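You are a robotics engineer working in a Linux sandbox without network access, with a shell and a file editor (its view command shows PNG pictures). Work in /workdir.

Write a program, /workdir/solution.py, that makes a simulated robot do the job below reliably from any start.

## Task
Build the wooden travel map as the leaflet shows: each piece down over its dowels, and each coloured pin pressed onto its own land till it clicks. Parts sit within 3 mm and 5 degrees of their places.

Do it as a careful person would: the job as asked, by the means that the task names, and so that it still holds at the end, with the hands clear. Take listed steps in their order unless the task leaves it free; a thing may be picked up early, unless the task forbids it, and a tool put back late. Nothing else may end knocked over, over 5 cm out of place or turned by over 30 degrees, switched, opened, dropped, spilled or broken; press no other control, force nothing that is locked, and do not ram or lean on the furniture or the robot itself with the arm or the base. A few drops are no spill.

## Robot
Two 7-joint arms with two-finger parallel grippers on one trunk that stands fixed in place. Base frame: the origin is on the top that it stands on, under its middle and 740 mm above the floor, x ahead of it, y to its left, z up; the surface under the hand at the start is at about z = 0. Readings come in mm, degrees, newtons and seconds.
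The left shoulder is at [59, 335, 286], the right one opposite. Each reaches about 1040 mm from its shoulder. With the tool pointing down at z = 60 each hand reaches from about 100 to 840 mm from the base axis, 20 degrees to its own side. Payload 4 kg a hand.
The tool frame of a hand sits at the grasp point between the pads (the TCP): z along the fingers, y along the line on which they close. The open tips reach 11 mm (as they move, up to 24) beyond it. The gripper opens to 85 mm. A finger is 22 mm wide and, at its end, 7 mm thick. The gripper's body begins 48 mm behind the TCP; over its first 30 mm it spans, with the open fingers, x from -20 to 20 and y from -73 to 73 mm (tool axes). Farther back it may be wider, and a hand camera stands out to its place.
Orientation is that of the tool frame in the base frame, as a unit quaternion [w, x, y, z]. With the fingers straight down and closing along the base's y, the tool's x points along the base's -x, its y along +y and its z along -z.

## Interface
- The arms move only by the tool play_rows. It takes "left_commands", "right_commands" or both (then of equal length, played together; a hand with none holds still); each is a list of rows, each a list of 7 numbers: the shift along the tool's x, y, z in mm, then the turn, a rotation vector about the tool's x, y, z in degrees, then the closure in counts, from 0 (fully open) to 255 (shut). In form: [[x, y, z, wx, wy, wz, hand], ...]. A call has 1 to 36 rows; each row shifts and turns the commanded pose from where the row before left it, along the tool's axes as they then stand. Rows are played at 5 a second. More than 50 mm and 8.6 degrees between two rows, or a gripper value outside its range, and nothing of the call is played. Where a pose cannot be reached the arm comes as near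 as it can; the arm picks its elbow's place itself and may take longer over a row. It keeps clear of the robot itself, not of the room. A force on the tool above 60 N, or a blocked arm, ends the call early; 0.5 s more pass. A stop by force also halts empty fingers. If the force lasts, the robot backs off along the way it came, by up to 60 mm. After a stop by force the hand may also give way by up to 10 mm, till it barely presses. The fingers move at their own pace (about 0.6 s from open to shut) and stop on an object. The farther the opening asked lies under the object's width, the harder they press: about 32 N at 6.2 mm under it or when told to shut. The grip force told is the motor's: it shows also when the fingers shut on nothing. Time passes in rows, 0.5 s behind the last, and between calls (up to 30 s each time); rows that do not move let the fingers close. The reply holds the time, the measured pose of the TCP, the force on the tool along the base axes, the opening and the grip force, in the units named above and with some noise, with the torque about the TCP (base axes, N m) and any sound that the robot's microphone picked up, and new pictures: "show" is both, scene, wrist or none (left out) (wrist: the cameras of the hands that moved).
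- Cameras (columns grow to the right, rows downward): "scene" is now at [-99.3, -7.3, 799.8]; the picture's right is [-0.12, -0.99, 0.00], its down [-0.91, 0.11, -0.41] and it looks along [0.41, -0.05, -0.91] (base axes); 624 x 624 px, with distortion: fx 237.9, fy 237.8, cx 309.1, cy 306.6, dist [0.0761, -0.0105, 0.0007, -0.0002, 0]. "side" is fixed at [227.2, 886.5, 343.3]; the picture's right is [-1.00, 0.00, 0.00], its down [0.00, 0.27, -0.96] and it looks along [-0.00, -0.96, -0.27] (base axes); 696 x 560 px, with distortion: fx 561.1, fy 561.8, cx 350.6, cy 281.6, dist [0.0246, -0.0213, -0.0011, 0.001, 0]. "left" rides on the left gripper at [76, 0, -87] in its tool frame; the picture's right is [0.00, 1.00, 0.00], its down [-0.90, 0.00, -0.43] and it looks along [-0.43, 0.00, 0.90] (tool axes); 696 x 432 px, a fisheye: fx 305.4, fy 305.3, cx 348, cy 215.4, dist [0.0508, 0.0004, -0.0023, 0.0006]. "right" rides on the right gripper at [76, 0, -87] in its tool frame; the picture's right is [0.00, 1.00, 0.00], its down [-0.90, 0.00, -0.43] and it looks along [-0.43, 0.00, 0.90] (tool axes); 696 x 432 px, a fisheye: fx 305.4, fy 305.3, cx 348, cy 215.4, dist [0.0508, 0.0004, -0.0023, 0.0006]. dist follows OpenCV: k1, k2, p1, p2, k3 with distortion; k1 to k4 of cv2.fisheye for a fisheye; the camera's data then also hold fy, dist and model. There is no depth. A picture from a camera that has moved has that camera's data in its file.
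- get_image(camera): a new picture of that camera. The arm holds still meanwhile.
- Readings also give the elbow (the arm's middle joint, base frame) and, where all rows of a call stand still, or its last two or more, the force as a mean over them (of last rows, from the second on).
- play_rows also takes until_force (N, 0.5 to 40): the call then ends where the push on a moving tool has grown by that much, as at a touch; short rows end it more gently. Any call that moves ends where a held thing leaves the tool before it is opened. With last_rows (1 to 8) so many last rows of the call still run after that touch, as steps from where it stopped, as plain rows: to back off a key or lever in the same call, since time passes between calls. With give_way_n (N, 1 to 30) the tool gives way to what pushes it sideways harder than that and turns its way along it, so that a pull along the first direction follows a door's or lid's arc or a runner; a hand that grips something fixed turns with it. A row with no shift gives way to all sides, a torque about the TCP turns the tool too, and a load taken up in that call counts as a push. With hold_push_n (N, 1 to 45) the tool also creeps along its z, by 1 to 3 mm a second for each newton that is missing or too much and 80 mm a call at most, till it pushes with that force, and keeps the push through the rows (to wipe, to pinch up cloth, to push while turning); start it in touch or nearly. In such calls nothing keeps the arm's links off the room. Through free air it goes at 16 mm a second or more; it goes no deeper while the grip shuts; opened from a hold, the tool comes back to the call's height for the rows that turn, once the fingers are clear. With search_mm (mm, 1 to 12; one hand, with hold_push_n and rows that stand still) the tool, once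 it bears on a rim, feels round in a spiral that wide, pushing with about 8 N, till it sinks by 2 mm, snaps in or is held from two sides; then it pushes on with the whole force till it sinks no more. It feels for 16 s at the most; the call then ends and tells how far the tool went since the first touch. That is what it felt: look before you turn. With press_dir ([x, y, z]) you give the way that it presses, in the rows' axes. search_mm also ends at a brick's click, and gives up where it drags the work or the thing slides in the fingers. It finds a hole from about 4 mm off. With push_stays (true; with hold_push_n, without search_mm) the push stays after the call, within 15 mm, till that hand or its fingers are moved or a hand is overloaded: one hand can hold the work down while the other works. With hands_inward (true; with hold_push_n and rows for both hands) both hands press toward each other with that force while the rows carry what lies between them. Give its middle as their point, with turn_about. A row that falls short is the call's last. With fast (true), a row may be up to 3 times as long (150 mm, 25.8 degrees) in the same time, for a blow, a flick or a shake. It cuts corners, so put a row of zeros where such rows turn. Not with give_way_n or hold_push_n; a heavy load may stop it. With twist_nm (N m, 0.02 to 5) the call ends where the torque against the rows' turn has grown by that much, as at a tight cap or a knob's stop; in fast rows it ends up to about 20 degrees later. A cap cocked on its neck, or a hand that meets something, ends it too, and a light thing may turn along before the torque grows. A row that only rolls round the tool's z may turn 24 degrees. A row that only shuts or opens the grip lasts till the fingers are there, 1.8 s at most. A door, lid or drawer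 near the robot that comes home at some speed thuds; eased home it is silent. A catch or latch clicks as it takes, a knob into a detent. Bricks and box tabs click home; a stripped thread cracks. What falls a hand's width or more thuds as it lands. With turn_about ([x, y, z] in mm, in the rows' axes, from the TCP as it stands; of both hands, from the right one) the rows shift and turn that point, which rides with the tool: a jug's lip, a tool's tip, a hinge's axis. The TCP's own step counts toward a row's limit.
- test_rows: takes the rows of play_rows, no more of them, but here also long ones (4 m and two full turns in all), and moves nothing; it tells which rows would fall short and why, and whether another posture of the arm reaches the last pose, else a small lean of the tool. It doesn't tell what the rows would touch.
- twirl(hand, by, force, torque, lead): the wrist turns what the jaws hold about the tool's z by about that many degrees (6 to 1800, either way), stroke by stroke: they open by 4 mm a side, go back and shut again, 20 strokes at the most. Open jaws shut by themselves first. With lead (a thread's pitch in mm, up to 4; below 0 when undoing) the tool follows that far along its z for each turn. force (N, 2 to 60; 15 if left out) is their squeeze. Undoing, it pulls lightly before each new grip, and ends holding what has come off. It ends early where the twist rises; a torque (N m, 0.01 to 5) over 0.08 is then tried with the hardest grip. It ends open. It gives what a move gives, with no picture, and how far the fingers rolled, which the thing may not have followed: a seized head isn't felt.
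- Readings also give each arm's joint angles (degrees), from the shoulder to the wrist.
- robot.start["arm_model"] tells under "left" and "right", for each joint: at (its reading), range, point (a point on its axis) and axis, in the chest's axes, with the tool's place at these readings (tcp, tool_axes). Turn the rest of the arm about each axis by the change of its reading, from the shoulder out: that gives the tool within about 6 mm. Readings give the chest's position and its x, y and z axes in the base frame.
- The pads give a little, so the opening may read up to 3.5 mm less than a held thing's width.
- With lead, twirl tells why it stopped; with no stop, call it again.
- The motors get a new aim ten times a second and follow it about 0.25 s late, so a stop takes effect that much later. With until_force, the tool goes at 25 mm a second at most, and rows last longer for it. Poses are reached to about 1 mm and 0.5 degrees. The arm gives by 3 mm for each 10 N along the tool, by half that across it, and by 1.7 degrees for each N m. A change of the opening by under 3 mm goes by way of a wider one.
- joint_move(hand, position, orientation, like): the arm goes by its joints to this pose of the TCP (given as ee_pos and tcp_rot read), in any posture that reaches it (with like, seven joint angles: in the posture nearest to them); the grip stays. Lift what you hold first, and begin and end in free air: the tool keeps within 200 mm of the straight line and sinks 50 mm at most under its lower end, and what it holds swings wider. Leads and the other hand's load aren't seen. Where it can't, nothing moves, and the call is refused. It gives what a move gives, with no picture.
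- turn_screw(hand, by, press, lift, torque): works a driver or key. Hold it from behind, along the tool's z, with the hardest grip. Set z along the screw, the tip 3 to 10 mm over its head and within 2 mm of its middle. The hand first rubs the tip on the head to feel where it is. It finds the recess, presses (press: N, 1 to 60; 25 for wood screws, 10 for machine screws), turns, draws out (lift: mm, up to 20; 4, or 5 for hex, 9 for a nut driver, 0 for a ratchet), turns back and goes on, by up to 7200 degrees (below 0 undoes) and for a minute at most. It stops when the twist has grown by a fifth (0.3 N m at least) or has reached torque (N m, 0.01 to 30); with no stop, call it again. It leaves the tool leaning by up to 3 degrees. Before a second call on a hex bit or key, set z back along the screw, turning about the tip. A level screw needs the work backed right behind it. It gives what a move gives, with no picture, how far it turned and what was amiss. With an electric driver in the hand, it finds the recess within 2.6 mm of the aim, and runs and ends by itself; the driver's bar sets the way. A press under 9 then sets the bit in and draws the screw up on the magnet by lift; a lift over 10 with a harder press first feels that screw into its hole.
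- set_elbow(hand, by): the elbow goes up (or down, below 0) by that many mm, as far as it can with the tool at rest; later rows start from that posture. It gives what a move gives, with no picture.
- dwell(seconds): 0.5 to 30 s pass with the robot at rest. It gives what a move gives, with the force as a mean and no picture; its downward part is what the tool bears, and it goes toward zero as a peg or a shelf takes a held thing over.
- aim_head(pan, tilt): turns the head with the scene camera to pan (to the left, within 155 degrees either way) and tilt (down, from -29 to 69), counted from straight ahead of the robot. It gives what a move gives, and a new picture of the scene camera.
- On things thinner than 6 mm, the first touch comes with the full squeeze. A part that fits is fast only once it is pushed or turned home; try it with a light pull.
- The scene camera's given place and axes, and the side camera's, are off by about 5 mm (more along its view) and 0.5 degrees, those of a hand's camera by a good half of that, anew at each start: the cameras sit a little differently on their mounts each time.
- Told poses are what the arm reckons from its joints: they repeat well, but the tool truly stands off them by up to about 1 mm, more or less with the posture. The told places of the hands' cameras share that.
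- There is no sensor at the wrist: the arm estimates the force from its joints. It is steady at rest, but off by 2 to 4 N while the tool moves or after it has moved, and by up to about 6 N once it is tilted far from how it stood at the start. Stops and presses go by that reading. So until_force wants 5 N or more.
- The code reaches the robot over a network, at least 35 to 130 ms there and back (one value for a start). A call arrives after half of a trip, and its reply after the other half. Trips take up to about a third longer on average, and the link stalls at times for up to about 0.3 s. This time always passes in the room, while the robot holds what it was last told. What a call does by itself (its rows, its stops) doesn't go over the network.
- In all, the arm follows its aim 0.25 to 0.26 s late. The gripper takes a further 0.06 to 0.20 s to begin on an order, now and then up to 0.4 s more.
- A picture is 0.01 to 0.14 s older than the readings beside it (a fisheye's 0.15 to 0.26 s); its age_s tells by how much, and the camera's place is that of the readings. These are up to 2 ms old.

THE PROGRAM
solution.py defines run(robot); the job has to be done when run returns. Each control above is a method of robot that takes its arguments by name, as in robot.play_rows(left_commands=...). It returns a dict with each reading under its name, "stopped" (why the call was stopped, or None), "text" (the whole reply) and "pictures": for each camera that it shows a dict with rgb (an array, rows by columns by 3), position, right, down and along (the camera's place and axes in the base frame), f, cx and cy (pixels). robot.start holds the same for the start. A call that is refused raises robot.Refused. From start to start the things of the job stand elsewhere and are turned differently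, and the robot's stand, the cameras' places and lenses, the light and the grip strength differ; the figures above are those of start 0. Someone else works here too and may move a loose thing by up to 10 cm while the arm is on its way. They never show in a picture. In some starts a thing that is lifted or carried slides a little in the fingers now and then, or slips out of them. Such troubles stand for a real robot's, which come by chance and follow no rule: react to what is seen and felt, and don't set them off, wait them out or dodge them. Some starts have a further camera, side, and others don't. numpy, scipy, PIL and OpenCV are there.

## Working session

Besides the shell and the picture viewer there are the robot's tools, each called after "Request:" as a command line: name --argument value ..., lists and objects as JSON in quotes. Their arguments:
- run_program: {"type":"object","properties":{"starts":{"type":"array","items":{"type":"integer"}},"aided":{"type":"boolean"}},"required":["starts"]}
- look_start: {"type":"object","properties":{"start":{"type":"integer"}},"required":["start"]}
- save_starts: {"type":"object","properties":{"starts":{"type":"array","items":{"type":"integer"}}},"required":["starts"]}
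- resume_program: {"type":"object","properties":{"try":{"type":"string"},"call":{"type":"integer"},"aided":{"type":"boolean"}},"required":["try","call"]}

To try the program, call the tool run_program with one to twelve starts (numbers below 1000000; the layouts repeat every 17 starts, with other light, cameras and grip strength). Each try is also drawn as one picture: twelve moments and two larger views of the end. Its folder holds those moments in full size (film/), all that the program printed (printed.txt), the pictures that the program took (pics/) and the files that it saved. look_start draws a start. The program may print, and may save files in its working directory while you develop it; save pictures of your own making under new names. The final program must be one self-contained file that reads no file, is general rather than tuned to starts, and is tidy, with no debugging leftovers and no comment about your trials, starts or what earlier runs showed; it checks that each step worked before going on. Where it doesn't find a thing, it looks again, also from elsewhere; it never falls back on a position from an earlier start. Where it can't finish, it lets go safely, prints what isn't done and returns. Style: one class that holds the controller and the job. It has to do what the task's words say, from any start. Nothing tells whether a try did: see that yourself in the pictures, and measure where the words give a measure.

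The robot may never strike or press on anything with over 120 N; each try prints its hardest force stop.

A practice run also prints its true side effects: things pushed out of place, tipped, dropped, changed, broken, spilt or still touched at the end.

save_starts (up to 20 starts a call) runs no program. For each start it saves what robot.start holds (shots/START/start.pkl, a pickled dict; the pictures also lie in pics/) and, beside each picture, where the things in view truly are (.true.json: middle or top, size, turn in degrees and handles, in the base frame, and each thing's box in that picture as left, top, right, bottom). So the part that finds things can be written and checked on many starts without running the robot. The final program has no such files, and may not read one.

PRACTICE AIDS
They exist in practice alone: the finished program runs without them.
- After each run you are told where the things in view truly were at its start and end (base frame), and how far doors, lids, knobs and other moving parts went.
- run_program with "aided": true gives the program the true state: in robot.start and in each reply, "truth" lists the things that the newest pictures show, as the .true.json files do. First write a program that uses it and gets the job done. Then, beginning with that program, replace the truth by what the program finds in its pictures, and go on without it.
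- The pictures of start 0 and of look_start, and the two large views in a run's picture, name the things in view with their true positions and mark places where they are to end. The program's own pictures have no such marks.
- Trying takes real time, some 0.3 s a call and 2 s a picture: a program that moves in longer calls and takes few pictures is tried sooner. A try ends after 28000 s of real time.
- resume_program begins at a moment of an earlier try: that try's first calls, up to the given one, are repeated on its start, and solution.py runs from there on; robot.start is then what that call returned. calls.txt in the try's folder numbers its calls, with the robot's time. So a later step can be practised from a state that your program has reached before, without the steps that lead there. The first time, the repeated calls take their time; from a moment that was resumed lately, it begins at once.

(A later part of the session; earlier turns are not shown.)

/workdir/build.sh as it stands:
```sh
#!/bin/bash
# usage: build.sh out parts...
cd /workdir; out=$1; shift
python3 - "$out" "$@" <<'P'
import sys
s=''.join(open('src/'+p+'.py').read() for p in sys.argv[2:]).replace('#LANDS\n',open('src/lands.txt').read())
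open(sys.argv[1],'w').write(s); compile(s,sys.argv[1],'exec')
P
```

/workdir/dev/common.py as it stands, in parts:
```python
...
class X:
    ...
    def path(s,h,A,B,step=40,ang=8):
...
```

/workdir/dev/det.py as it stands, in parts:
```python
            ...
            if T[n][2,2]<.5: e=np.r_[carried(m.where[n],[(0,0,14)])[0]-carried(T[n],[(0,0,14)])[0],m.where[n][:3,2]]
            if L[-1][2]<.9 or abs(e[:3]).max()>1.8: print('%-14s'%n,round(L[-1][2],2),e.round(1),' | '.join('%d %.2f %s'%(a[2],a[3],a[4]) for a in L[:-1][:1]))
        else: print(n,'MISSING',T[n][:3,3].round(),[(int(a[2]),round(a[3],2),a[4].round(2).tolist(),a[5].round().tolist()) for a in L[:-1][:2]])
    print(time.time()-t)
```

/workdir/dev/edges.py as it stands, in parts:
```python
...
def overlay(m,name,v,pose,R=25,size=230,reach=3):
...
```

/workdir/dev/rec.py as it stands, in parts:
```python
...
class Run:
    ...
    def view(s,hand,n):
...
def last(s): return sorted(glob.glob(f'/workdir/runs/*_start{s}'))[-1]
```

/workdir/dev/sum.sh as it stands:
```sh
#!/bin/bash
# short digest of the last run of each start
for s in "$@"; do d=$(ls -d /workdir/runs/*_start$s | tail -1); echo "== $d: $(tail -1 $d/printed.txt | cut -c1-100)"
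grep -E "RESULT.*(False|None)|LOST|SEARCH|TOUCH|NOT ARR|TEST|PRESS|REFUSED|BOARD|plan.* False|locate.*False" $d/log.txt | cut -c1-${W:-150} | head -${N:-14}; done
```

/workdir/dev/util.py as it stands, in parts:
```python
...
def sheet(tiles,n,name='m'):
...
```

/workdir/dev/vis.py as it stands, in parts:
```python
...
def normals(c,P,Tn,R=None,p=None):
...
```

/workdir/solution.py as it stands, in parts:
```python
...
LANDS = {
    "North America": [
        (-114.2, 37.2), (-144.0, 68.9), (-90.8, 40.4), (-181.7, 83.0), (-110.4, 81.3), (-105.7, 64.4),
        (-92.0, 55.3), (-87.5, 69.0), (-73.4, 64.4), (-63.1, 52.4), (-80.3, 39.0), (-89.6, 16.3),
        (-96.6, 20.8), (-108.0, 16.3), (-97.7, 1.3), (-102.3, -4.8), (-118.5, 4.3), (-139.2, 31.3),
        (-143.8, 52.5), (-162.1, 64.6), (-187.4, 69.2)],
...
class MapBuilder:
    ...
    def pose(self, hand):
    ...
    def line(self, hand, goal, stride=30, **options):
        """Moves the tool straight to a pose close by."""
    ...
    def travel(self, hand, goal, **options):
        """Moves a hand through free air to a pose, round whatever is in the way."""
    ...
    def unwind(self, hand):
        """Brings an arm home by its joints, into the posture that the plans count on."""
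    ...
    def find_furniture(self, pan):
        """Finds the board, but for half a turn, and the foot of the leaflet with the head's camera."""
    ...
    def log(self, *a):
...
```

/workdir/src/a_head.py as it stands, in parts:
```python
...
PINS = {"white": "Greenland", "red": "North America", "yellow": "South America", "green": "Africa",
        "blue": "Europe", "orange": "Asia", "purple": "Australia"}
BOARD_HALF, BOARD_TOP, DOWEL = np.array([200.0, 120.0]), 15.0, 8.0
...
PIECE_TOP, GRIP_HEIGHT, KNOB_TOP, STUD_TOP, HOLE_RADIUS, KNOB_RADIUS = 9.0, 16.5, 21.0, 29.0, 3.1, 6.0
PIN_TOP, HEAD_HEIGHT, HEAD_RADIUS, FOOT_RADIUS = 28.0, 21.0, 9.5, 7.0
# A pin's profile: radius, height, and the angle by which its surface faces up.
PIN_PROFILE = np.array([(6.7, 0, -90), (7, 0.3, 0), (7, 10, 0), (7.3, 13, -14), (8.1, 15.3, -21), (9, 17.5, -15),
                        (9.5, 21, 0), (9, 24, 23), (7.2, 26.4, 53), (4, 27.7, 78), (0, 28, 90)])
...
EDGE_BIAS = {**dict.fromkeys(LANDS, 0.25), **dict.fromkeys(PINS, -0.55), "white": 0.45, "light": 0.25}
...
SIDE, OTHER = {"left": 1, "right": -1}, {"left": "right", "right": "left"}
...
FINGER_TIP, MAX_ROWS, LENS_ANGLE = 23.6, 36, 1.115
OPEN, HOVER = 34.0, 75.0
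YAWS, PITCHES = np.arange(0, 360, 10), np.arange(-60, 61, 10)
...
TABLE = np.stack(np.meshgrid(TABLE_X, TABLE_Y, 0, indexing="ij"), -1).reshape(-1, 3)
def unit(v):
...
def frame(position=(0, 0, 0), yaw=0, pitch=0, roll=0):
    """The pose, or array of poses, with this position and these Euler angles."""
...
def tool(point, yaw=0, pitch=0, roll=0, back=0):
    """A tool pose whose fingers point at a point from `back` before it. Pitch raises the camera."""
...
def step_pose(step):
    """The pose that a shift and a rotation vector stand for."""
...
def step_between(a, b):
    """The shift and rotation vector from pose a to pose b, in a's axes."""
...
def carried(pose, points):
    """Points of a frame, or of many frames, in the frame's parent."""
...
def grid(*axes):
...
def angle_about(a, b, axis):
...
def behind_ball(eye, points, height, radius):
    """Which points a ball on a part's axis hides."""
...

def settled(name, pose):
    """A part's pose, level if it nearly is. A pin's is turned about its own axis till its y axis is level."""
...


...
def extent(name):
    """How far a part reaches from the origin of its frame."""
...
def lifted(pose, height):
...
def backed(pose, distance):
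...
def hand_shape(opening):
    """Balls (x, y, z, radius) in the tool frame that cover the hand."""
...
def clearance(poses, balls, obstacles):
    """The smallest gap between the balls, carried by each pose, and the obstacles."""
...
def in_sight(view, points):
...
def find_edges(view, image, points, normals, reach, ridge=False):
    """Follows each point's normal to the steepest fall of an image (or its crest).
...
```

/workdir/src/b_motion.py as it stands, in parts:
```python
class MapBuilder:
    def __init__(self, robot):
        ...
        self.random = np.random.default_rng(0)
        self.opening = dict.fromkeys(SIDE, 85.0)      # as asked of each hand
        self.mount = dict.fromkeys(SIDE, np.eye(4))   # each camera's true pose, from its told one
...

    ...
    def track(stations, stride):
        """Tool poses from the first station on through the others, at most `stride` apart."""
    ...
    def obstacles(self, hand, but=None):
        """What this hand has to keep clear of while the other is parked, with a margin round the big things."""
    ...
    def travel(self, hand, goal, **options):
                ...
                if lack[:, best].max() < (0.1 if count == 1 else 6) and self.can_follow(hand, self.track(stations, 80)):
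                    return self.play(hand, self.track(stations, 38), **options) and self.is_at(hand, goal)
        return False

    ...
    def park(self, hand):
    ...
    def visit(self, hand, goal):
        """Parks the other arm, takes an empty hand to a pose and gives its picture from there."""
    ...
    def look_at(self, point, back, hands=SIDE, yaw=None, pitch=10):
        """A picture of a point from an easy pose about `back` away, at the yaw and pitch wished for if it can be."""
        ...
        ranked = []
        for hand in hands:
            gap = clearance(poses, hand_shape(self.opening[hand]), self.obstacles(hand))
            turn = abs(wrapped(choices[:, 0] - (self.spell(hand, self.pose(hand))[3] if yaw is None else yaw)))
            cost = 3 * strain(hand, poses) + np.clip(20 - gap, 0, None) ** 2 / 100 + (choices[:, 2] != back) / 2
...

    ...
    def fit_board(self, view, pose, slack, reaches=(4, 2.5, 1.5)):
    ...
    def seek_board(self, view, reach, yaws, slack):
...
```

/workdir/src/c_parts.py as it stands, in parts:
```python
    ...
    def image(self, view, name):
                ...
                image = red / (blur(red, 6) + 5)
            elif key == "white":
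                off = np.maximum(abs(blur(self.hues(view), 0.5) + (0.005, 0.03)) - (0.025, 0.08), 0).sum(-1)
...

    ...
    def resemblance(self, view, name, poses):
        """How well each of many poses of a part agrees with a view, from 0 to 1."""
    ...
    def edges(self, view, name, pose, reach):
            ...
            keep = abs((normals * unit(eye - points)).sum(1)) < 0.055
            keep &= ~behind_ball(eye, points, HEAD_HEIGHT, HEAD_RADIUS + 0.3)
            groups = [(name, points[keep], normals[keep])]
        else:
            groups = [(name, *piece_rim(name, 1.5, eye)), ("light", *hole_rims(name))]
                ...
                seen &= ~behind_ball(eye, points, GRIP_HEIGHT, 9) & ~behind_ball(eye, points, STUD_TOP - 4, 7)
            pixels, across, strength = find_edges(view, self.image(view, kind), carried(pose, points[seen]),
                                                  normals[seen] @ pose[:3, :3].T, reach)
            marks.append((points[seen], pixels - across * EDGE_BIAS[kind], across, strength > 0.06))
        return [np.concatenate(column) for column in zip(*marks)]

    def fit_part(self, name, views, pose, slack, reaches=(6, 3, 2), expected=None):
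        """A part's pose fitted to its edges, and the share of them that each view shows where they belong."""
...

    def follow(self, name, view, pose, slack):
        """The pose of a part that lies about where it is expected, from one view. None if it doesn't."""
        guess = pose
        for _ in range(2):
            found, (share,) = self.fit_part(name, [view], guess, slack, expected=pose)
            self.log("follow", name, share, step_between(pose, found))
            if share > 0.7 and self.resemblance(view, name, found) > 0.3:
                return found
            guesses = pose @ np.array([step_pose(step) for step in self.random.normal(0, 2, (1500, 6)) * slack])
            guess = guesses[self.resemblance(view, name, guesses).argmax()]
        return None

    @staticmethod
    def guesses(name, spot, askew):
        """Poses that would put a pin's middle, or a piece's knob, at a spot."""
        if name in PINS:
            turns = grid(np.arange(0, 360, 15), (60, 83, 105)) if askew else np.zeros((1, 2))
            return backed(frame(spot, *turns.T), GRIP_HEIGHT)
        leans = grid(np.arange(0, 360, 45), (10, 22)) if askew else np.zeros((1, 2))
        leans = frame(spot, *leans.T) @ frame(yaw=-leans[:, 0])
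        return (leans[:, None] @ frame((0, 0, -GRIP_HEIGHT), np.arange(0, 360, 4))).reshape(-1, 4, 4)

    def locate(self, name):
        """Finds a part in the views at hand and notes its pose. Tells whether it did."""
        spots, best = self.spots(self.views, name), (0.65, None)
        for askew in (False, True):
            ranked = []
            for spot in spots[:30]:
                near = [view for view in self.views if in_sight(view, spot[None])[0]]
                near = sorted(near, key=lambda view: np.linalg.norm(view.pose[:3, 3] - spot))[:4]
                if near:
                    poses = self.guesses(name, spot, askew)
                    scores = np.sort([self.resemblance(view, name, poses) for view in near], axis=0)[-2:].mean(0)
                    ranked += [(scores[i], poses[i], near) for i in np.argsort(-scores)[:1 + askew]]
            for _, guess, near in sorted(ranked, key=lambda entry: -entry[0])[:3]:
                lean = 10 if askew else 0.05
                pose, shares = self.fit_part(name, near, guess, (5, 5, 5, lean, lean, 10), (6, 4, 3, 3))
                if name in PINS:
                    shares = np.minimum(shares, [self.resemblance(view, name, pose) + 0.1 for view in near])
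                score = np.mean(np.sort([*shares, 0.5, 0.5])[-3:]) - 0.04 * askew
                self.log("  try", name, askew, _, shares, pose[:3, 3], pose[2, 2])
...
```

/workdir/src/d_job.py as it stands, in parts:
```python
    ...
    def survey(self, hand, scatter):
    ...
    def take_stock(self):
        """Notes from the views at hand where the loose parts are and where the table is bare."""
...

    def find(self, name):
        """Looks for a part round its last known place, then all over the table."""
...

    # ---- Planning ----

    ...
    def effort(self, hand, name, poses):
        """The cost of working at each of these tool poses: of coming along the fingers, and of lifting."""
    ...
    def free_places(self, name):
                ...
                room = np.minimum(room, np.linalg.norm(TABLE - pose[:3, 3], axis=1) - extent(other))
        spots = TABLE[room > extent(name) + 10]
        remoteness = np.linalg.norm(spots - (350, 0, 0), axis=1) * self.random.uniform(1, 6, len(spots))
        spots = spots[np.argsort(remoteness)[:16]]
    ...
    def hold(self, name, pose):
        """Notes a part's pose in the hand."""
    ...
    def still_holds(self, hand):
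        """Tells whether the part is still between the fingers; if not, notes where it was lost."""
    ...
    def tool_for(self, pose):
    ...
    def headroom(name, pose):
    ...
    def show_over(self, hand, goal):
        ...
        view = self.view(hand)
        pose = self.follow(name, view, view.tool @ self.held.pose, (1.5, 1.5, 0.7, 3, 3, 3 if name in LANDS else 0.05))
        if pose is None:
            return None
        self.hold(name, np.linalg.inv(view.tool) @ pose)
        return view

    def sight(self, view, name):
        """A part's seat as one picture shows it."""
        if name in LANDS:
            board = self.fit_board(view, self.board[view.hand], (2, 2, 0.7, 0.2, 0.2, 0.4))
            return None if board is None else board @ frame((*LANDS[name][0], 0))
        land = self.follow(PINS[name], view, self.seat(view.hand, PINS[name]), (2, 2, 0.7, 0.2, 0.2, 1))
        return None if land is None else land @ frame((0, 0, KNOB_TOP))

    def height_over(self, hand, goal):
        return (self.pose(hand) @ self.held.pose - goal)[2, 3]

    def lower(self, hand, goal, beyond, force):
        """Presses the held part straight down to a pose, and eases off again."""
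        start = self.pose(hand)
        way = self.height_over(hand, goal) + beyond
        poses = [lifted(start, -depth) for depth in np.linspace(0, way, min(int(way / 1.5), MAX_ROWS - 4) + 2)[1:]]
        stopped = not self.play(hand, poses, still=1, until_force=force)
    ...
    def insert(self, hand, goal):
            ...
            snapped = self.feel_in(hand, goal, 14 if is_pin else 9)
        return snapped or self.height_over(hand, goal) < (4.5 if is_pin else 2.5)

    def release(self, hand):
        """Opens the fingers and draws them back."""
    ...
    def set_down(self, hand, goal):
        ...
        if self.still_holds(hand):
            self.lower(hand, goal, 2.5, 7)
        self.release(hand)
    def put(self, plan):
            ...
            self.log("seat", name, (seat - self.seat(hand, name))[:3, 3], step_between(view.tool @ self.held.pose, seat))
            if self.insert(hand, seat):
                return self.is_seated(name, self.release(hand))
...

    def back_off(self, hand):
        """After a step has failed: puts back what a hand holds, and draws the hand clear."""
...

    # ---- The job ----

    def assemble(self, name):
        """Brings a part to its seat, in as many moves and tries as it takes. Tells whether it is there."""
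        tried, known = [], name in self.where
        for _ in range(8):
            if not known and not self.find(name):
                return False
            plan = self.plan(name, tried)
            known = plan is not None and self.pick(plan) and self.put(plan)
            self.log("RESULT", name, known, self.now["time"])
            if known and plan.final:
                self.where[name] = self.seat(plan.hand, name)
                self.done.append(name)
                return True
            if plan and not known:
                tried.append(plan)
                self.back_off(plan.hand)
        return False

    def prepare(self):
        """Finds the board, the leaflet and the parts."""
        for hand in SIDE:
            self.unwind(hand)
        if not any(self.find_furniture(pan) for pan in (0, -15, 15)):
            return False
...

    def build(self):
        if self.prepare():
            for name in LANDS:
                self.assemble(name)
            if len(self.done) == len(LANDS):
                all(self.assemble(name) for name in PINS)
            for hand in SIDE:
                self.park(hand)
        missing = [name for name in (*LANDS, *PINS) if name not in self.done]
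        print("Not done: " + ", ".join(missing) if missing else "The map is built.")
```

```bash
cd /workdir && python3 - <<'E'
import sys; sys.path.insert(0,'/workdir/dev')
from rec import *
tiles=[]
for s in (21,23,27):
    r=Run(last(s)); F=[f for f in r.follows if f['name']=='white' and f['out'] is None]
    for f in F[:4]:
        v=r.view(f['hand'],f['n']); pose,sh=r.m.fit_part(f['name'],[v],f['pose'],f['slack']); print(s,f['time'],sh,step_between(f['pose'],pose))
        tiles+=overlay(r.m,f['name'],v,pose,R=42,size=230,reach=3)[0]
sheet(tiles,6)
E
sed -n '/LOST red/,$p' runs/009_start21/log.txt | grep -E "red" | cut -c1-120 | head; sed -n '/plan white/,$p' runs/009_start27/log.txt | grep -vE "  try|align" | cut -c1-135 | head -16
```

```text
21 373.3 [0.62] [ 0.68  0.6   1.14 -0.    0.   -0.  ]
21 395.0 [0.45] [ 0.52  0.56  0.57 -0.55  0.12 -0.  ]
21 418.9 [0.69] [ 1.06 -0.3   0.83 -0.   -0.    0.  ]
23 392.1 [0.66] [ 0.7  -0.15 -0.02 -0.22  0.12 -0.  ]
23 401.3 [0.68] [-0.87 -0.27 -0.74  0.   -0.   -0.  ]
23 426.7 [0.6] [-0.92 -0.3  -0.78 -0.24  2.71  0.  ]
23 444.6 [0.64] [ 0.8  -0.03 -0.38 -0.    0.   -0.  ]
27 390.8 [0.18] [-1.39  0.28  0.46  6.26 -0.81  0.  ]
27 467.4 [0.66] [ 0.13 -0.02  0.35 -0.03 -2.94 -0.  ]
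27 492.1 [0.64] [-2.8  -0.99  0.    0.15 -1.15 -0.  ]
27 530.7 [0.15] [-1.31  0.38  0.09  7.52 -0.64  0.  ]
  474 LOST red stopped in row 9 (right hand): the held thing left the tool; the commanded pose is now the measured one [
  474 NOT ARRIVED red stopped in row 9 (right hand): the held thing left the tool; the commanded pose is now the measure
  474 RESULT red False 474.0
  480   try red False 0.85 0.58 [255.31 167.7   -5.88] 1.0
  480   try red True 0.94 1.0 [248.87 154.78  -0.7 ] 0.67
  480   try red True 0.92 1.0 [251.43 150.71   6.62] 0.13
  480 locate red 0.65 False
  526   try red False 0.9 [0.58 0.48 0.49 0.68] [253.72 167.51 -11.57] 1.0
  526   try red True 0.97 [0.55 0.71 0.54 0.46] [251.52 173.7    5.61] 0.57
  526   try red True 0.94 [0.49 0.69 0.55 0.43] [251.78 174.12   5.55] 0.52
  376 plan white right 7.11 True [294.31 149.91  29.05  -3.14  27.9   -0.  ] [492.75  45.82  67.05   0.03 -50.03   0.02]
  380 follow white 0.85 [ 0.92  0.39  0.91 -0.49 -2.44 -0.  ]
  385 grip white 18.8 [ 0.02 -0.16  0.29  0.3   0.02  0.17]
  391 follow white 0.18 [-1.39  0.28  0.46  6.26 -0.81  0.  ]
  391 follow white 0.17 [-0.92  0.29  0.63  7.25 -0.32 -0.  ]
  391 RESULT white False 390.8
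  399 lower white 4.67 True False [-1.1 -1.   2.8] [0.5 0.2]
  409 locate white 0.65 False
  459 locate white 0.96 [268.77 153.36   7.34]
  459 locate red 0.96 [ 255.22 -145.24    5.98]
  459 locate yellow 0.76 [206.07  91.7    7.92]
  459 locate green 1.0 [343.44 288.94  -0.05]
  459 locate blue 1.0 [297.78 245.06   0.07]
  459 locate orange 0.99 [147.99 -92.09   1.58]
  459 locate purple 1.0 [ 242.11 -192.98   -0.7 ]
  459 plan white right 7.5 True [ 295.66  153.07   29.07 -180.63  -29.64    0.  ] [ 498.5    58.49   66.94 -230.     50.01   -0.06]
```

View /workdir/tmp/m.png

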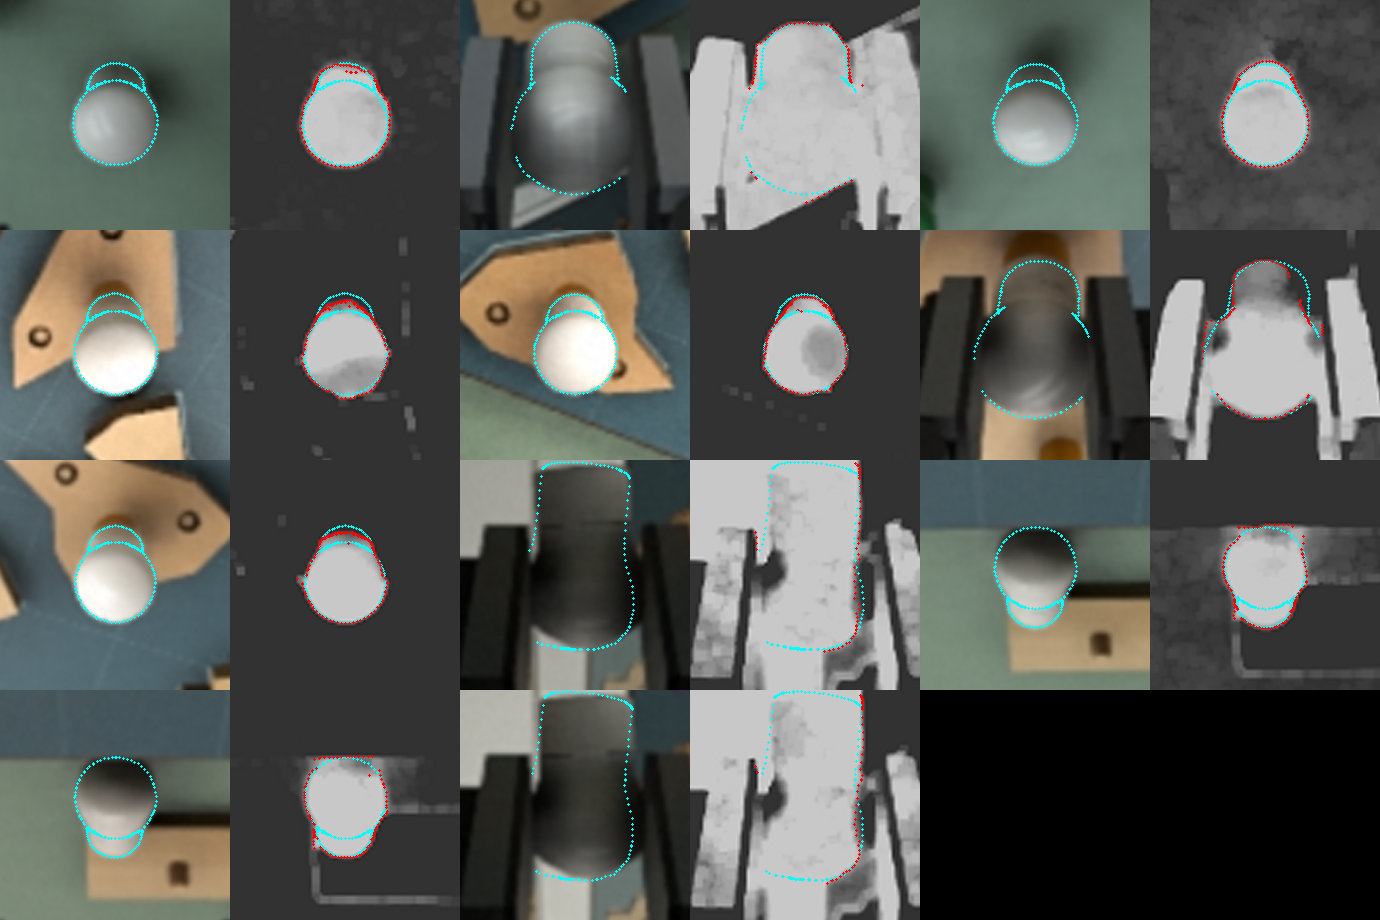

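```bash
cd /workdir && python3 - <<'E'
s=open('src/c_parts.py').read()
s=s.replace('''            keep &= ~behind_ball(eye, points, HEAD_HEIGHT, HEAD_RADIUS + 0.3)
            groups = [(name, points[keep], normals[keep])]
''','''            points, normals = points[keep], normals[keep]
            keep = ~through_pin(eye, points + 0.8 * normals)
            groups = [(name, points[keep], normals[keep])]
''')
s=s.replace('''            marks.append((points[seen], pixels - across * EDGE_BIAS[kind], across, strength > 0.06))
''','''            pixels -= across * EDGE_BIAS[kind]
            if name == "white":
                # Against grey fingers or paper only its shading sets it off.
                others, _, contrast = find_edges(view, self.image(view, "contrast"), *placed, reach, ridge=True)
                pixels, strength = np.where(strength[:, None] > 0.1, pixels, others), np.maximum(strength, contrast)
            marks.append((points[seen], pixels, across, strength > 0.06))
''').replace('''            pixels, across, strength = find_edges(view, self.image(view, kind), carried(pose, points[seen]),
                                                  normals[seen] @ pose[:3, :3].T, reach)
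''','''            placed = carried(pose, points[seen]), normals[seen] @ pose[:3, :3].T
            pixels, across, strength = find_edges(view, self.image(view, kind), *placed, reach)
''').replace('''            elif key == "white":''','''            elif key == "contrast":
                image = np.hypot(*np.gradient(np.log(green + 10)))
            elif key == "white":''')
open('src/c_parts.py','w').write(s)
s=open('src/a_head.py').read()
s=s.replace('''def settled(''','''def through_pin(eye, points):
    """Which of the sight lines through these points meet a pin."""
    along = points[:, None] + np.arange(-28, 29)[:, None] * unit(eye - points)[:, None]
    radius = np.interp(along[..., 2], PIN_PROFILE[:, 1], PIN_PROFILE[:, 0], left=0)
    return (np.linalg.norm(along[..., :2], axis=-1) < radius).any(1)


def settled(''')
open('src/a_head.py','w').write(s)
E
./build.sh solution.py a_head b_motion c_parts d_job t_dev; python3 - <<'E'
import sys; sys.path.insert(0,'/workdir/dev')
from rec import *
for s in (21,23,27):
    r=Run(last(s)); F=[f for f in r.follows if f['name'] in PINS]
    print(s,[(('H' if f['held'] else '')+'%.2f'%r.m.fit_part(f['name'],[r.view(f['hand'],f['n'])],f['pose'],f['slack'])[1][0]) for f in F])
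r=Run(last(21)); m=r.m; m.log=lambda *a:print(*a)
tiles=[]
for t0,t1 in ((474.5,481),(481,527),(527,580)):
    m.views=[r.view(*k) for k,v in r.views.items() if t0<v['time']<t1 and k[0]!='scene']; print(len(m.views))
    m.locate('red'); spot=np.array([253,163,9.])
    for v in [v for v in m.views if in_sight(v,spot[None])[0]][:3]: tiles+=overlay(m,'red',v,m.where['red'],R=35,size=230)[0]
sheet(tiles,6)
E
```

```text
21 ['0.81', '0.91', 'H0.74', '0.93', '0.93', 'H0.86', '0.86', '0.88']
23 ['0.93', 'H0.83', '0.76', '0.89', '0.85', 'H0.69', '0.88', '0.94', '0.94', '0.84', '0.91', 'H0.80']
27 ['0.87', 'H0.64', '0.89', '0.91', '0.88', 'H0.66', '0.48', '0.56']
3
  try red False 0.8453799 [0.54] [254.73 168.35  -7.13] 0.9999999994091445
  try red True 0.943174 [1.] [248.87 154.78  -0.7 ] 0.6665205440510175
  try red True 0.9221962 [1.] [251.43 150.71   6.62] 0.13146693159973646
locate red 0.65 False
14
  try red False 0.9020245 [0.72 0.57 0.51 0.64] [253.78 167.73 -11.46] 0.9999999731831468
  try red True 0.9665301 [0.81 0.89 1.   0.77] [251.46 175.37   7.16] 0.20205684469066632
  try red True 0.9431554 [0.67 0.86 0.95 0.7 ] [251.73 175.24   6.76] 0.2505142797717636
locate red 0.8597716629900537 [251.46 175.37   7.16]
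14
  try red False 0.9499273 [0.63 0.6  0.61 0.61] [253.63 167.53 -11.6 ] 0.9999999486980953
  try red True 0.9557738 [0.81 0.72 0.65 0.78] [252.14 175.23   6.76] 0.2796170097336134
  try red True 0.9443753 [0.79 0.6  0.6  0.68] [253.78 175.16   6.13] 0.338178118739477
locate red 0.7285714200574226 [252.14 175.23   6.76]
```

View /workdir/tmp/m.png

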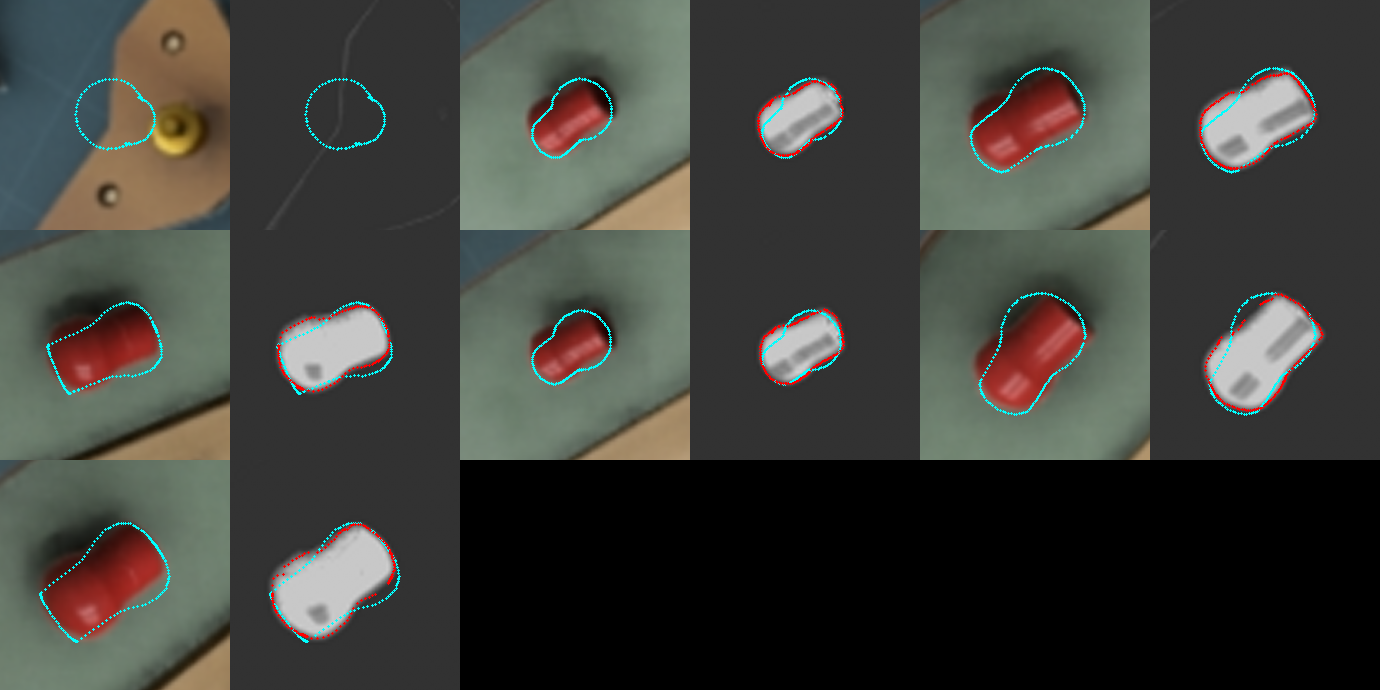

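```bash
cd /workdir && python3 - <<'E'
s=open('src/c_parts.py').read()
a=s.index('    def follow')
s=s[:a]+'''    def follow(self, name, view, pose, slack):
        """The pose of a part that lies about where it is expected, from one view. None if it doesn't."""
        guess, best = pose, (0.6, None)
        for _ in range(2):
            found, (share,) = self.fit_part(name, [view], guess, slack, expected=pose)
            self.log("follow", name, share, step_between(pose, found), self.resemblance(view, name, found))
            if share > best[0] and self.resemblance(view, name, found) > 0.4:
                best = (share, found)
            if best[0] > 0.8:
                break
            guesses = pose @ np.array([step_pose(step) for step in self.random.normal(0, 2, (1500, 6)) * slack])
            guess = guesses[self.resemblance(view, name, guesses).argmax()]
        return best[1]

    @staticmethod
    def guesses(name, spot, askew):
        """Poses that would put a pin's middle, or a piece's knob, at a spot."""
        if name in PINS:
            turns = grid(np.arange(0, 360, 15), (PIN_LYING,)) if askew else np.zeros((1, 2))
            return backed(frame(spot, *turns.T), GRIP_HEIGHT)
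        leans = grid(np.arange(0, 360, 45), (10, 22)) if askew else np.zeros((1, 2))
        leans = frame(spot, *leans.T) @ frame(yaw=-leans[:, 0])
        return (leans[:, None] @ frame((0, 0, -GRIP_HEIGHT), np.arange(0, 360, 4))).reshape(-1, 4, 4)

    def candidates(self, name, spots, askew):
        """The likeliest poses of a part, each with the nearest views that show it."""
        ranked = []
        for spot in spots:
            near = [view for view in self.views if in_sight(view, spot[None])[0]]
            near = sorted(near, key=lambda view: np.linalg.norm(view.pose[:3, 3] - spot))[:4]
            if near:
                poses = self.guesses(name, spot, askew)
                scores = np.sort([self.resemblance(view, name, poses) for view in near], axis=0)[-2:].mean(0)
                best = poses[scores.argmax()]
                other = poses[(scores * ((poses[:, :3, :3] * best[:3, :3]).sum((1, 2)) < 1)).argmax()]
                # A lying pin looks much the same from either end.
                ranked += [(scores.max() + len(near) / 20, pose, near) for pose in (best, other)[:1 + askew]]
        return [entry[1:] for entry in sorted(ranked, key=lambda entry: -entry[0])[:4]]

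    def locate(self, name):
        """Finds a part in the views at hand and notes its pose. Tells how sure that is, from 0 to 1."""
        spots, best = self.spots(self.views, name)[:30], (0.5, None)
        for askew in (False, True):
            for guess, near in self.candidates(name, spots, askew):
                lean = 5 if askew else 0.05
                pose, _ = self.fit_part(name, near, guess, (5, 5, 5, lean, lean, 10), (6, 4, 3))
                shares = [min(self.fit_part(name, [view], pose, (0.5,) * 3 + (0.05,) * 3, (3, 1.6))[1][0],
                              self.resemblance(view, name, pose) + 0.3) for view in near]
                score = np.mean(np.sort([*shares, 0.45, 0.45])[-3:]) - 0.03 * askew - max(-pose[2, 3] - 4, 0) / 30
                self.log("  try", name, askew, np.array(shares), pose[:3, 3], pose[2, 2])
                if score > best[0]:
                    best = (score, pose)
                if best[0] > 0.9 and not askew:
                    break
            if best[0] > 0.9:
                break
        for view in self.views:
            view.images.pop(name, None)
        self.log("locate", name, best[0], best[1] is not None and best[1][:3, 3])
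        if best[1] is None:
            return 0
        self.where[name] = settled(name, best[1])
        return best[0]
'''
open('src/c_parts.py','w').write(s)
s=open('src/a_head.py').read()
s=s.replace('PIN_TOP, HEAD_HEIGHT, HEAD_RADIUS, FOOT_RADIUS = 28.0, 21.0, 9.5, 7.0','PIN_TOP, HEAD_HEIGHT, HEAD_RADIUS, FOOT_RADIUS, PIN_LYING = 28.0, 21.0, 9.5, 7.0, 83.0')
open('src/a_head.py','w').write(s)
s=open('dev/det.py').read()
s=s.replace("' | '.join('%d %.2f %s'%(a[2],a[3],a[4]) for a in L[:-1][:1])","[(int(a[2]),round(np.sort(a[3])[-3:].mean(),2).item()) for a in L[:-1]]").replace("[(int(a[2]),round(a[3],2),a[4].round(2).tolist(),a[5].round().tolist()) for a in L[:-1][:2]]","")
s=s.replace("L[-1][2]<.9 or abs(e[:3]).max()>1.8","L[-1][2]<.85 or abs(e[:3]).max()>2.2")
open('dev/det.py','w').write(s)
E
./build.sh solution.py a_head b_motion c_parts d_job t_dev; python3 dev/det.py | cut -c1-170;  python3 - <<'E'
import sys; sys.path.insert(0,'/workdir/dev')
from rec import *
r=Run(last(21)); m=r.m; m.log=lambda *a:print(*a)
for t0,t1 in ((474.5,481),(481,527),(527,580)):
    m.views=[r.view(*k) for k,v in r.views.items() if t0<v['time']<t1 and k[0]!='scene']; m.locate('red')
E
cat > src/t_push.py <<'E'

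    def log(self, *a): pass

def run(robot):
    m = MapBuilder(robot)
    for hand in SIDE: m.unwind(hand)
    m.find_furniture(0)
    m.opening['left'] = 0
    p = carried(m.board['left'], [(0, 0, 0)])[0]; d = m.board['left'][:3, 0] * np.sign(m.board['left'][1, 0])
    a = p + d * 235; a[2] = 4
    m.travel('left', tool(a + (0, 0, 70), 90, back=24)); m.line('left', tool(a, 90, back=24), 10, until_force=10)
    m.line('left', tool(a - d * 45, 90, back=24), 2, until_force=25)
    print(m.now['stopped'], m.now['left_wrist_force'], m.now['left_ee_pos'], a)
    m.line('left', tool(a + (0, 0, 70), 90, back=24))
E
./build.sh solution.py a_head b_motion c_parts d_job t_push
```

```text
/workdir/runs/006_start12
compass rose   0.78 [-0.8 -0.1  0.7  0.   0.  -0.2] [(0, 0.94), (0, 0.08), (0, 0.08), (0, 0.19), (1, 0.93), (1, 0.54), (1, 0.11), (1, 0.12)]
orange         1.0 [-0.4 -0.4 -2.3  0.   0.  -0.2] [(0, 1.0)]
purple         0.81 [-0.1  0.6 -0.3  0.   0.   0.2] [(0, 0.99), (1, 0.5), (1, 0.7)]
5.501261949539185
/workdir/runs/007_start23
4.935664176940918
/workdir/runs/007_start26
Asia           0.85 [ 1.2 -0.2  0.3  0.   0.  -0.2] [(0, 0.85), (0, 0.12), (0, 0.09), (0, 0.11), (1, 0.85), (1, 0.18), (1, 0.13), (1, 0.15)]
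7.161449909210205
/workdir/runs/007_start27
5.7048704624176025
/workdir/runs/007_start28
blue           0.96 [-1.4  1.1 -2.7  0.   0.   9.9] [(0, 0.96)]
7.175341844558716
  try red False [0.5] [255.04 168.31  -6.39] 0.9999999994859278
  try red True [1.] [251.7  150.63   6.83] 0.13791159642470607
  try red True [0.74] [249.95 177.71   4.16] 0.17871612962223604
locate red 0.6033333333333333 [251.7  150.63   6.83]
  try red False [0.66 0.53 0.34 0.57] [253.23 167.55 -12.55] 0.9999999474301486
  try red True [0.9  0.96 0.96 0.97] [252.87 149.08   9.34] -0.010215923937107449
  try red True [0.63 0.79 0.89 0.61] [251.52 175.36   7.41] 0.18416597332031273
locate red 0.9351597844368927 [252.87 149.08   9.34]
  try red False [0.54 0.5  0.37 0.51] [253.44 166.86 -11.46] 0.9999999245794767
  try red True [0.97 0.93 0.92 0.99] [252.08 149.16   6.97] 0.16074714083511182
  try red True [0.74 0.73 0.69 0.65] [253.49 175.6    9.43] 0.04692087102775333
locate red 0.9333711365635458 [252.08 149.16   6.97]
```

Request:
run_program --starts '[0]'

```text
start 0: the program ran to its end; ended at 24 s after 8 calls; force stops 0; side effects: none; picture: runs/010_start0/film.png
truly, at the start (base frame, mm): map board middle [422.0, -15.0, 12.0], turned -90.0 degrees; north america piece middle [248.0, -421.0, 15.0], turned -60.0 degrees; south america piece middle [399.0, -281.0, 15.0], turned -72.0 degrees; greenland piece middle [184.0, -238.0, 15.0], turned -93.0 degrees; europe piece middle [124.0, -62.0, 15.0], turned 37.0 degrees; africa piece middle [315.0, 326.0, 15.0], turned 77.0 degrees; asia piece middle [467.0, 324.0, 15.0], turned -97.0 degrees; australia piece middle [432.0, -405.0, 15.0], turned -79.0 degrees; compass rose middle [615.0, -320.0, 11.0], turned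 -87.0 degrees; red map pin middle [168.0, 233.0, 14.0], turned 0.0 degrees; yellow map pin middle [312.0, -271.0, 14.0], turned -6.0 degrees; white map pin middle [206.0, 280.0, 14.0], turned 135.0 degrees; blue map pin middle [246.0, 1.0, 20.0], turned 119.0 degrees; green map pin middle [232.0, 135.0, 14.0], turned -55.0 degrees; orange map pin middle [283.0, -315.0, 14.0], turned -4.0 degrees; purple map pin middle [271.0, -186.0, 20.0], turned -79.0 degrees
truly, at the end (base frame, mm): map board middle [422.0, -29.0, 12.0], turned -90.0 degrees; north america piece middle [248.0, -421.0, 15.0], turned -60.0 degrees; south america piece middle [399.0, -281.0, 15.0], turned -72.0 degrees; greenland piece middle [184.0, -238.0, 15.0], turned -93.0 degrees; europe piece middle [124.0, -62.0, 15.0], turned 37.0 degrees; africa piece middle [315.0, 326.0, 15.0], turned 77.0 degrees; asia piece middle [467.0, 324.0, 15.0], turned -97.0 degrees; australia piece middle [432.0, -405.0, 15.0], turned -79.0 degrees; compass rose middle [615.0, -320.0, 11.0], turned -87.0 degrees; red map pin middle [168.0, 233.0, 14.0], turned 0.0 degrees; yellow map pin middle [312.0, -271.0, 14.0], turned -6.0 degrees; white map pin middle [206.0, 280.0, 14.0], turned 135.0 degrees; blue map pin middle [246.0, 1.0, 20.0], turned 119.0 degrees; green map pin middle [232.0, 135.0, 14.0], turned -55.0 degrees; orange map pin middle [283.0, -315.0, 14.0], turned -4.0 degrees; purple map pin middle [271.0, -186.0, 20.0], turned -79.0 degrees
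None [-1.2, 5.9, 1.0] [432.0, 182.2, 29.0] [432. 223.   4.]
```

```bash
cd /workdir && python3 - <<'E'
s=open('src/b_motion.py').read()
s=s.replace('''        for hand in hands:
            gap = clearance(poses, hand_shape(self.opening[hand]), self.obstacles(hand))''','''        for hand in hands:
            self.opening[hand] = WIDE
            gap = clearance(poses, hand_shape(WIDE), self.obstacles(hand))''').replace('dict.fromkeys(SIDE, 85.0) ','dict.fromkeys(SIDE, WIDE) ')
s=s.replace('self.track(stations, 38), **options)','self.track(stations, 26 if self.held else 38), **options)')
open('src/b_motion.py','w').write(s)
s=open('src/a_head.py').read()
s=s.replace('OPEN, HOVER = 34.0, 75.0','OPEN, WIDE, HOVER = 34.0, 85.0, 75.0')
open('src/a_head.py','w').write(s)

s=open('src/d_job.py').read()
a=s.index('    def find(self, name):'); b=s.index('    # ---- Planning')
s=s[:a]+'''    def look_round(self, name):
        """Looks from three sides at where a part was last seen, and once more if it shows only faintly."""
        for _ in range(2):
            self.views = []
            for yaw in np.arange(0, 360, 120) + self.random.uniform(0, 120):
                self.look_at(self.where[name][:3, 3] * (1, 1, 0), 190, yaw=yaw)
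            certainty = self.locate(name)
            if not 0 < certainty < 0.75:
                break
        return certainty > 0.65

    def find(self, name):
        """Looks for a part round its last known place, then all over the table."""
        if name in self.where and self.look_round(name):
            return True
        for scatter in (30, 80):
            self.views = []
            for hand in SIDE:
                self.survey(hand, scatter)
            if name in self.take_stock() and self.look_round(name):
                return True
        return False

    def move_board(self, before, after):
        """Notes that the board, with all that is on it, has slid as from one pose to another."""
        turn = angle_about(before[:3, 0], after[:3, 0], (0, 0, 1))
        move = frame(after[:3, 3] * (1, 1, 0), turn) @ frame(before[:3, 3] * (-1, -1, 0))
        self.board = {hand: move @ board for hand, board in self.board.items()}
        self.where.update({name: self.seat("left", name) for name in self.done})

    def inspect(self):
        """Looks over the board, follows it if it has been moved, and strikes off what has left its seat."""
        self.views = []
        for east, pitch in ((-110, 10), (110, 10), (-50, 30), (50, -10)):
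            self.look_at(carried(self.board["left"], [(east, 0, 0)])[0], 200, pitch=pitch)
        covered = [land for pin, land in PINS.items() if pin in self.done]
        seen = [name for name in self.done if name not in covered and self.locate(name) > 0.6]
        found = {name: self.where[name] for name in seen}
        if len(seen) > 2:
            board, knobs = self.board["left"], np.array([LANDS[PINS.get(name, name)][0] for name in seen])
            places = carried(np.linalg.inv(board), [found[name][:3, 3] for name in seen])[:, :2]
            x, y, turn = least_squares(lambda v: (knobs @ frame(yaw=v[2])[:2, :2].T + v[:2] - places).ravel(),
                                       np.ones(3), loss="soft_l1").x
            self.move_board(board, board @ frame((x, y, 0), turn))
        for view in self.views if len(seen) <= 2 else ():
            board = self.seek_board(view, 130, np.arange(-40, 41), (20, 20, 1, 0.3, 0.3, 5))
            if board is not None:
                self.move_board(self.board[view.hand], board)
                break
        self.where.update(found)
        self.done = [name for name in self.done if name in covered or name in seen and self.is_seated(name, found[name])]
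        self.log("BOARD", self.board["left"][:3, 3], len(self.done))

'''+s[b:]

s=s.replace('''        spots = TABLE[room > extent(name) + 10]
''','''        off_board = (abs(carried(np.linalg.inv(self.board["left"]), TABLE)[:, :2]) - BOARD_HALF).max(1)
        spots = TABLE[np.minimum(room, off_board) > extent(name) + 10]
''')

a=s.index('        pose = self.follow(name, view, view.tool @ self.held.pose'); b=s.index('    def height_over')
s=s[:a]+'''        pose = self.follow(name, view, view.tool @ self.held.pose, (1.5, 1.5, 0.7, 3, 3, 3 if name in LANDS else 0.05))
        if pose is not None:
            self.hold(name, np.linalg.inv(view.tool) @ pose)
        return view if pose is not None or name in PINS else None

    def sight(self, view, name):
        """A part's seat as a picture from right over it shows it. None if the seat isn't there."""
        board, seat = self.board[view.hand], self.seat(view.hand, name)
        if name in LANDS:
            seen = self.fit_board(view, board, (2, 2, 0.7, 0.2, 0.2, 0.4))
            seen = self.seek_board(view, 12, np.arange(-3, 3.1), (2, 2, 0.7, 0.2, 0.2, 1)) if seen is None else seen
        else:
            land = self.seat(view.hand, PINS[name])
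            seen = self.follow(PINS[name], view, land, (2.5, 2.5, 0.7, 0.2, 0.2, 1))
            seen = None if seen is None else frame((seen - land)[:3, 3]) @ board
        if seen is None:
            # A hand that leans far sees too little of the board to tell.
            return seat if view.tool[2, 2] > -0.85 else None
        self.move_board(board, seen)
        return seen @ np.linalg.inv(board) @ seat

'''+s[b:]

s=s.replace('''        return snapped or self.height_over(hand, goal) < (4.5 if is_pin else 2.5)
''','''        return snapped or self.height_over(hand, goal) < (4.5 if is_pin else 2.5)
''')
a=s.index('    def height_over'); b=s.index('    def release')
s=s[:a]+'''    def press_down(self, hand, goal, beyond, force):
        """Presses the tool straight down to a pose, and eases off again. Tells whether something clicked."""
        start = self.pose(hand)
        way = (start - goal)[2, 3] + beyond
        poses = [lifted(start, -depth) for depth in np.linspace(0, way, min(int(way / 1.5), MAX_ROWS - 4) + 2)[1:]]
        stopped = not self.play(hand, poses, still=1, until_force=force)
        clicked = "snap" in self.now["text"]
        self.log("lower", (self.pose(hand) - goal)[2, 3], stopped, clicked, np.array(self.now[hand + "_wrist_force"]), (self.pose(hand) - start)[:2, 3])
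        if not stopped:
            self.play(hand, [lifted(self.pose(hand), (self.pose(hand) - goal)[2, 3] + beyond)])
        return clicked

    def insert(self, hand, seat):
        """Sets the held piece down over its dowels, or presses the held pin onto its stud.

        Tells whether it went in, and whether it clicked.
        """
        play, beyond, force, depth = (0.6, 7, 15, 5) if self.held.name in PINS else (0.25, 2.5, 7, 2.5)
        goal = self.tool_for(seat)
        self.line(hand, lifted(goal, DOWEL + 3), 12, still=1)
        self.align(hand, lifted(goal, DOWEL + 3), play)
        clicked = self.still_holds(hand) and self.press_down(hand, goal, beyond, force)
        if not clicked and depth < (self.pose(hand) - goal)[2, 3] < DOWEL + 4 and self.still_holds(hand):
            self.play(hand, still=2, hold_push_n=max(force, 9), search_mm=3.5, press_dir=(-goal[2, :3]).tolist())
            clicked = "snap" in self.now["text"]
            self.log("SEARCH", (self.pose(hand) - goal)[:3, 3], [l for l in self.now["text"].split("\\n") if not l.startswith(("left", "right", "chest", "head", "time"))])
        return clicked or (self.pose(hand) - goal)[2, 3] < depth, clicked

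    def press_home(self, name):
        """Presses a pin that stands on its stud with the shut fingertips. Tells whether it is down."""
        seat = self.seat("left", name)
        poses = tool((*self.where[name][:2, 3], seat[2, 3] + PIN_TOP), YAWS, back=FINGER_TIP)
        costs = {hand: self.effort(hand, name, poses) for hand in SIDE}
        hand = min(SIDE, key=lambda hand: costs[hand].min())
        goal, self.opening[hand] = poses[costs[hand].argmin()], 0
        if not self.visit(hand, backed(goal, 40)):
            return False
        self.line(hand, backed(goal, 12))
        clicked = self.press_down(hand, goal, 8, 18)
        height = (self.pose(hand) - goal)[2, 3]
        self.log("PRESS", name, clicked, height)
        self.line(hand, backed(goal, HOVER))
        return clicked or abs(height) < 2

'''+s[b:]
s=s.replace('self.lower(hand, goal, 2.5, 7)','self.press_down(hand, self.tool_for(goal), 2.5, 7)')
a=s.index('            if self.insert(hand, seat):'); b=s.index('    def back_off')
s=s[:a]+'''            went_in, clicked = self.insert(hand, seat)
            if went_in:
                pose = self.follow(name, self.release(hand), seat, (1.5, 1.5, 0.7, 0.5, 0.5, 1 if name in LANDS else 0.05))
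                return pose is not None and self.is_seated(name, pose) and (clicked or name in LANDS)
            if not self.still_holds(hand) or not self.lift(hand):
                return False
        return False

    def is_seated(self, name, pose):
        """Tells whether a piece lies flat at its seat, or a pin stands on its stud."""
        off = abs(step_between(self.seat("left", name), pose))
        if name in PINS:
            return (off[:2] < 12).all() and abs(pose[2, 3] - BOARD_TOP - KNOB_TOP - 3) < 8 and pose[2, 2] > 0.95
        return (off < (5, 5, 3.5, 3, 3, 4)).all()

'''+s[b:]
a=s.index('    def assemble'); b=s.index('    def prepare')
s=s[:a]+'''    def assemble(self, name):
        """Brings a part to its seat, in as many moves and tries as it takes. Tells whether it is there."""
        tried, went_well = [], name in self.where
        for _ in range(8):
            if name in PINS and PINS[name] not in self.done or not went_well and not self.find(name):
                return False
            if self.is_seated(name, self.where[name]):
                went_well = finished = name in LANDS or self.press_home(name)
            else:
                plan = self.plan(name, tried)
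                went_well = plan is not None and self.pick(plan) and self.put(plan)
                finished = went_well and plan.final
                if plan and not went_well:
                    tried.append(plan)
                    self.recover(plan.hand)
            self.log("RESULT", name, went_well, self.now["time"])
            if finished:
                self.where[name] = self.seat("left", name)
                self.done.append(name)
                return True
        return False

'''+s[b:]
a=s.index('    def back_off'); b=s.index('    # ---- The job')
s=s[:a]+'''    def put_back(self, hand):
        """Puts what a hand holds back where it came from or, failing that, straight down; draws the hand clear."""
        if self.still_holds(hand):
            place = self.where[self.held.name]
            if not self.travel(hand, self.tool_for(lifted(place, self.headroom(self.held.name, place)))) and self.held:
                place = self.pose(hand) @ self.held.pose
                place[2, 3] = 0
            if self.still_holds(hand):
                self.set_down(hand, place)
        if self.pose(hand)[2, 3] < 100:
            self.release(hand)

    def recover(self, hand):
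        """After a move has failed. If it wasn't for a lost part, the board may not be as it was."""
        doubtful = self.still_holds(hand)
        self.put_back(hand)
        if doubtful:
            self.inspect()

'''+s[b:]
a=s.index('    def build')
s=s[:a]+'''    def build(self):
        if self.prepare():
            for _ in range(3):
                pieces = [self.assemble(name) for name in LANDS if name not in self.done]
                if all(pieces):
                    all(self.assemble(name) for name in PINS if name not in self.done)
                self.inspect()
                if len(self.done) == len(LANDS) + len(PINS):
                    break
            for hand in SIDE:
                self.park(hand)
        missing = [name for name in (*LANDS, *PINS) if name not in self.done]
        print("Not done: " + ", ".join(missing) if missing else "The map is built.")
'''
open('src/d_job.py','w').write(s)
E
./build.sh solution.py a_head b_motion c_parts d_job t_dev; python3 -m pyflakes solution.py 2>/dev/null | head; sed -i 's/|BOARD|/|BOARD|/' dev/sum.sh
```

```text
(no output)
```

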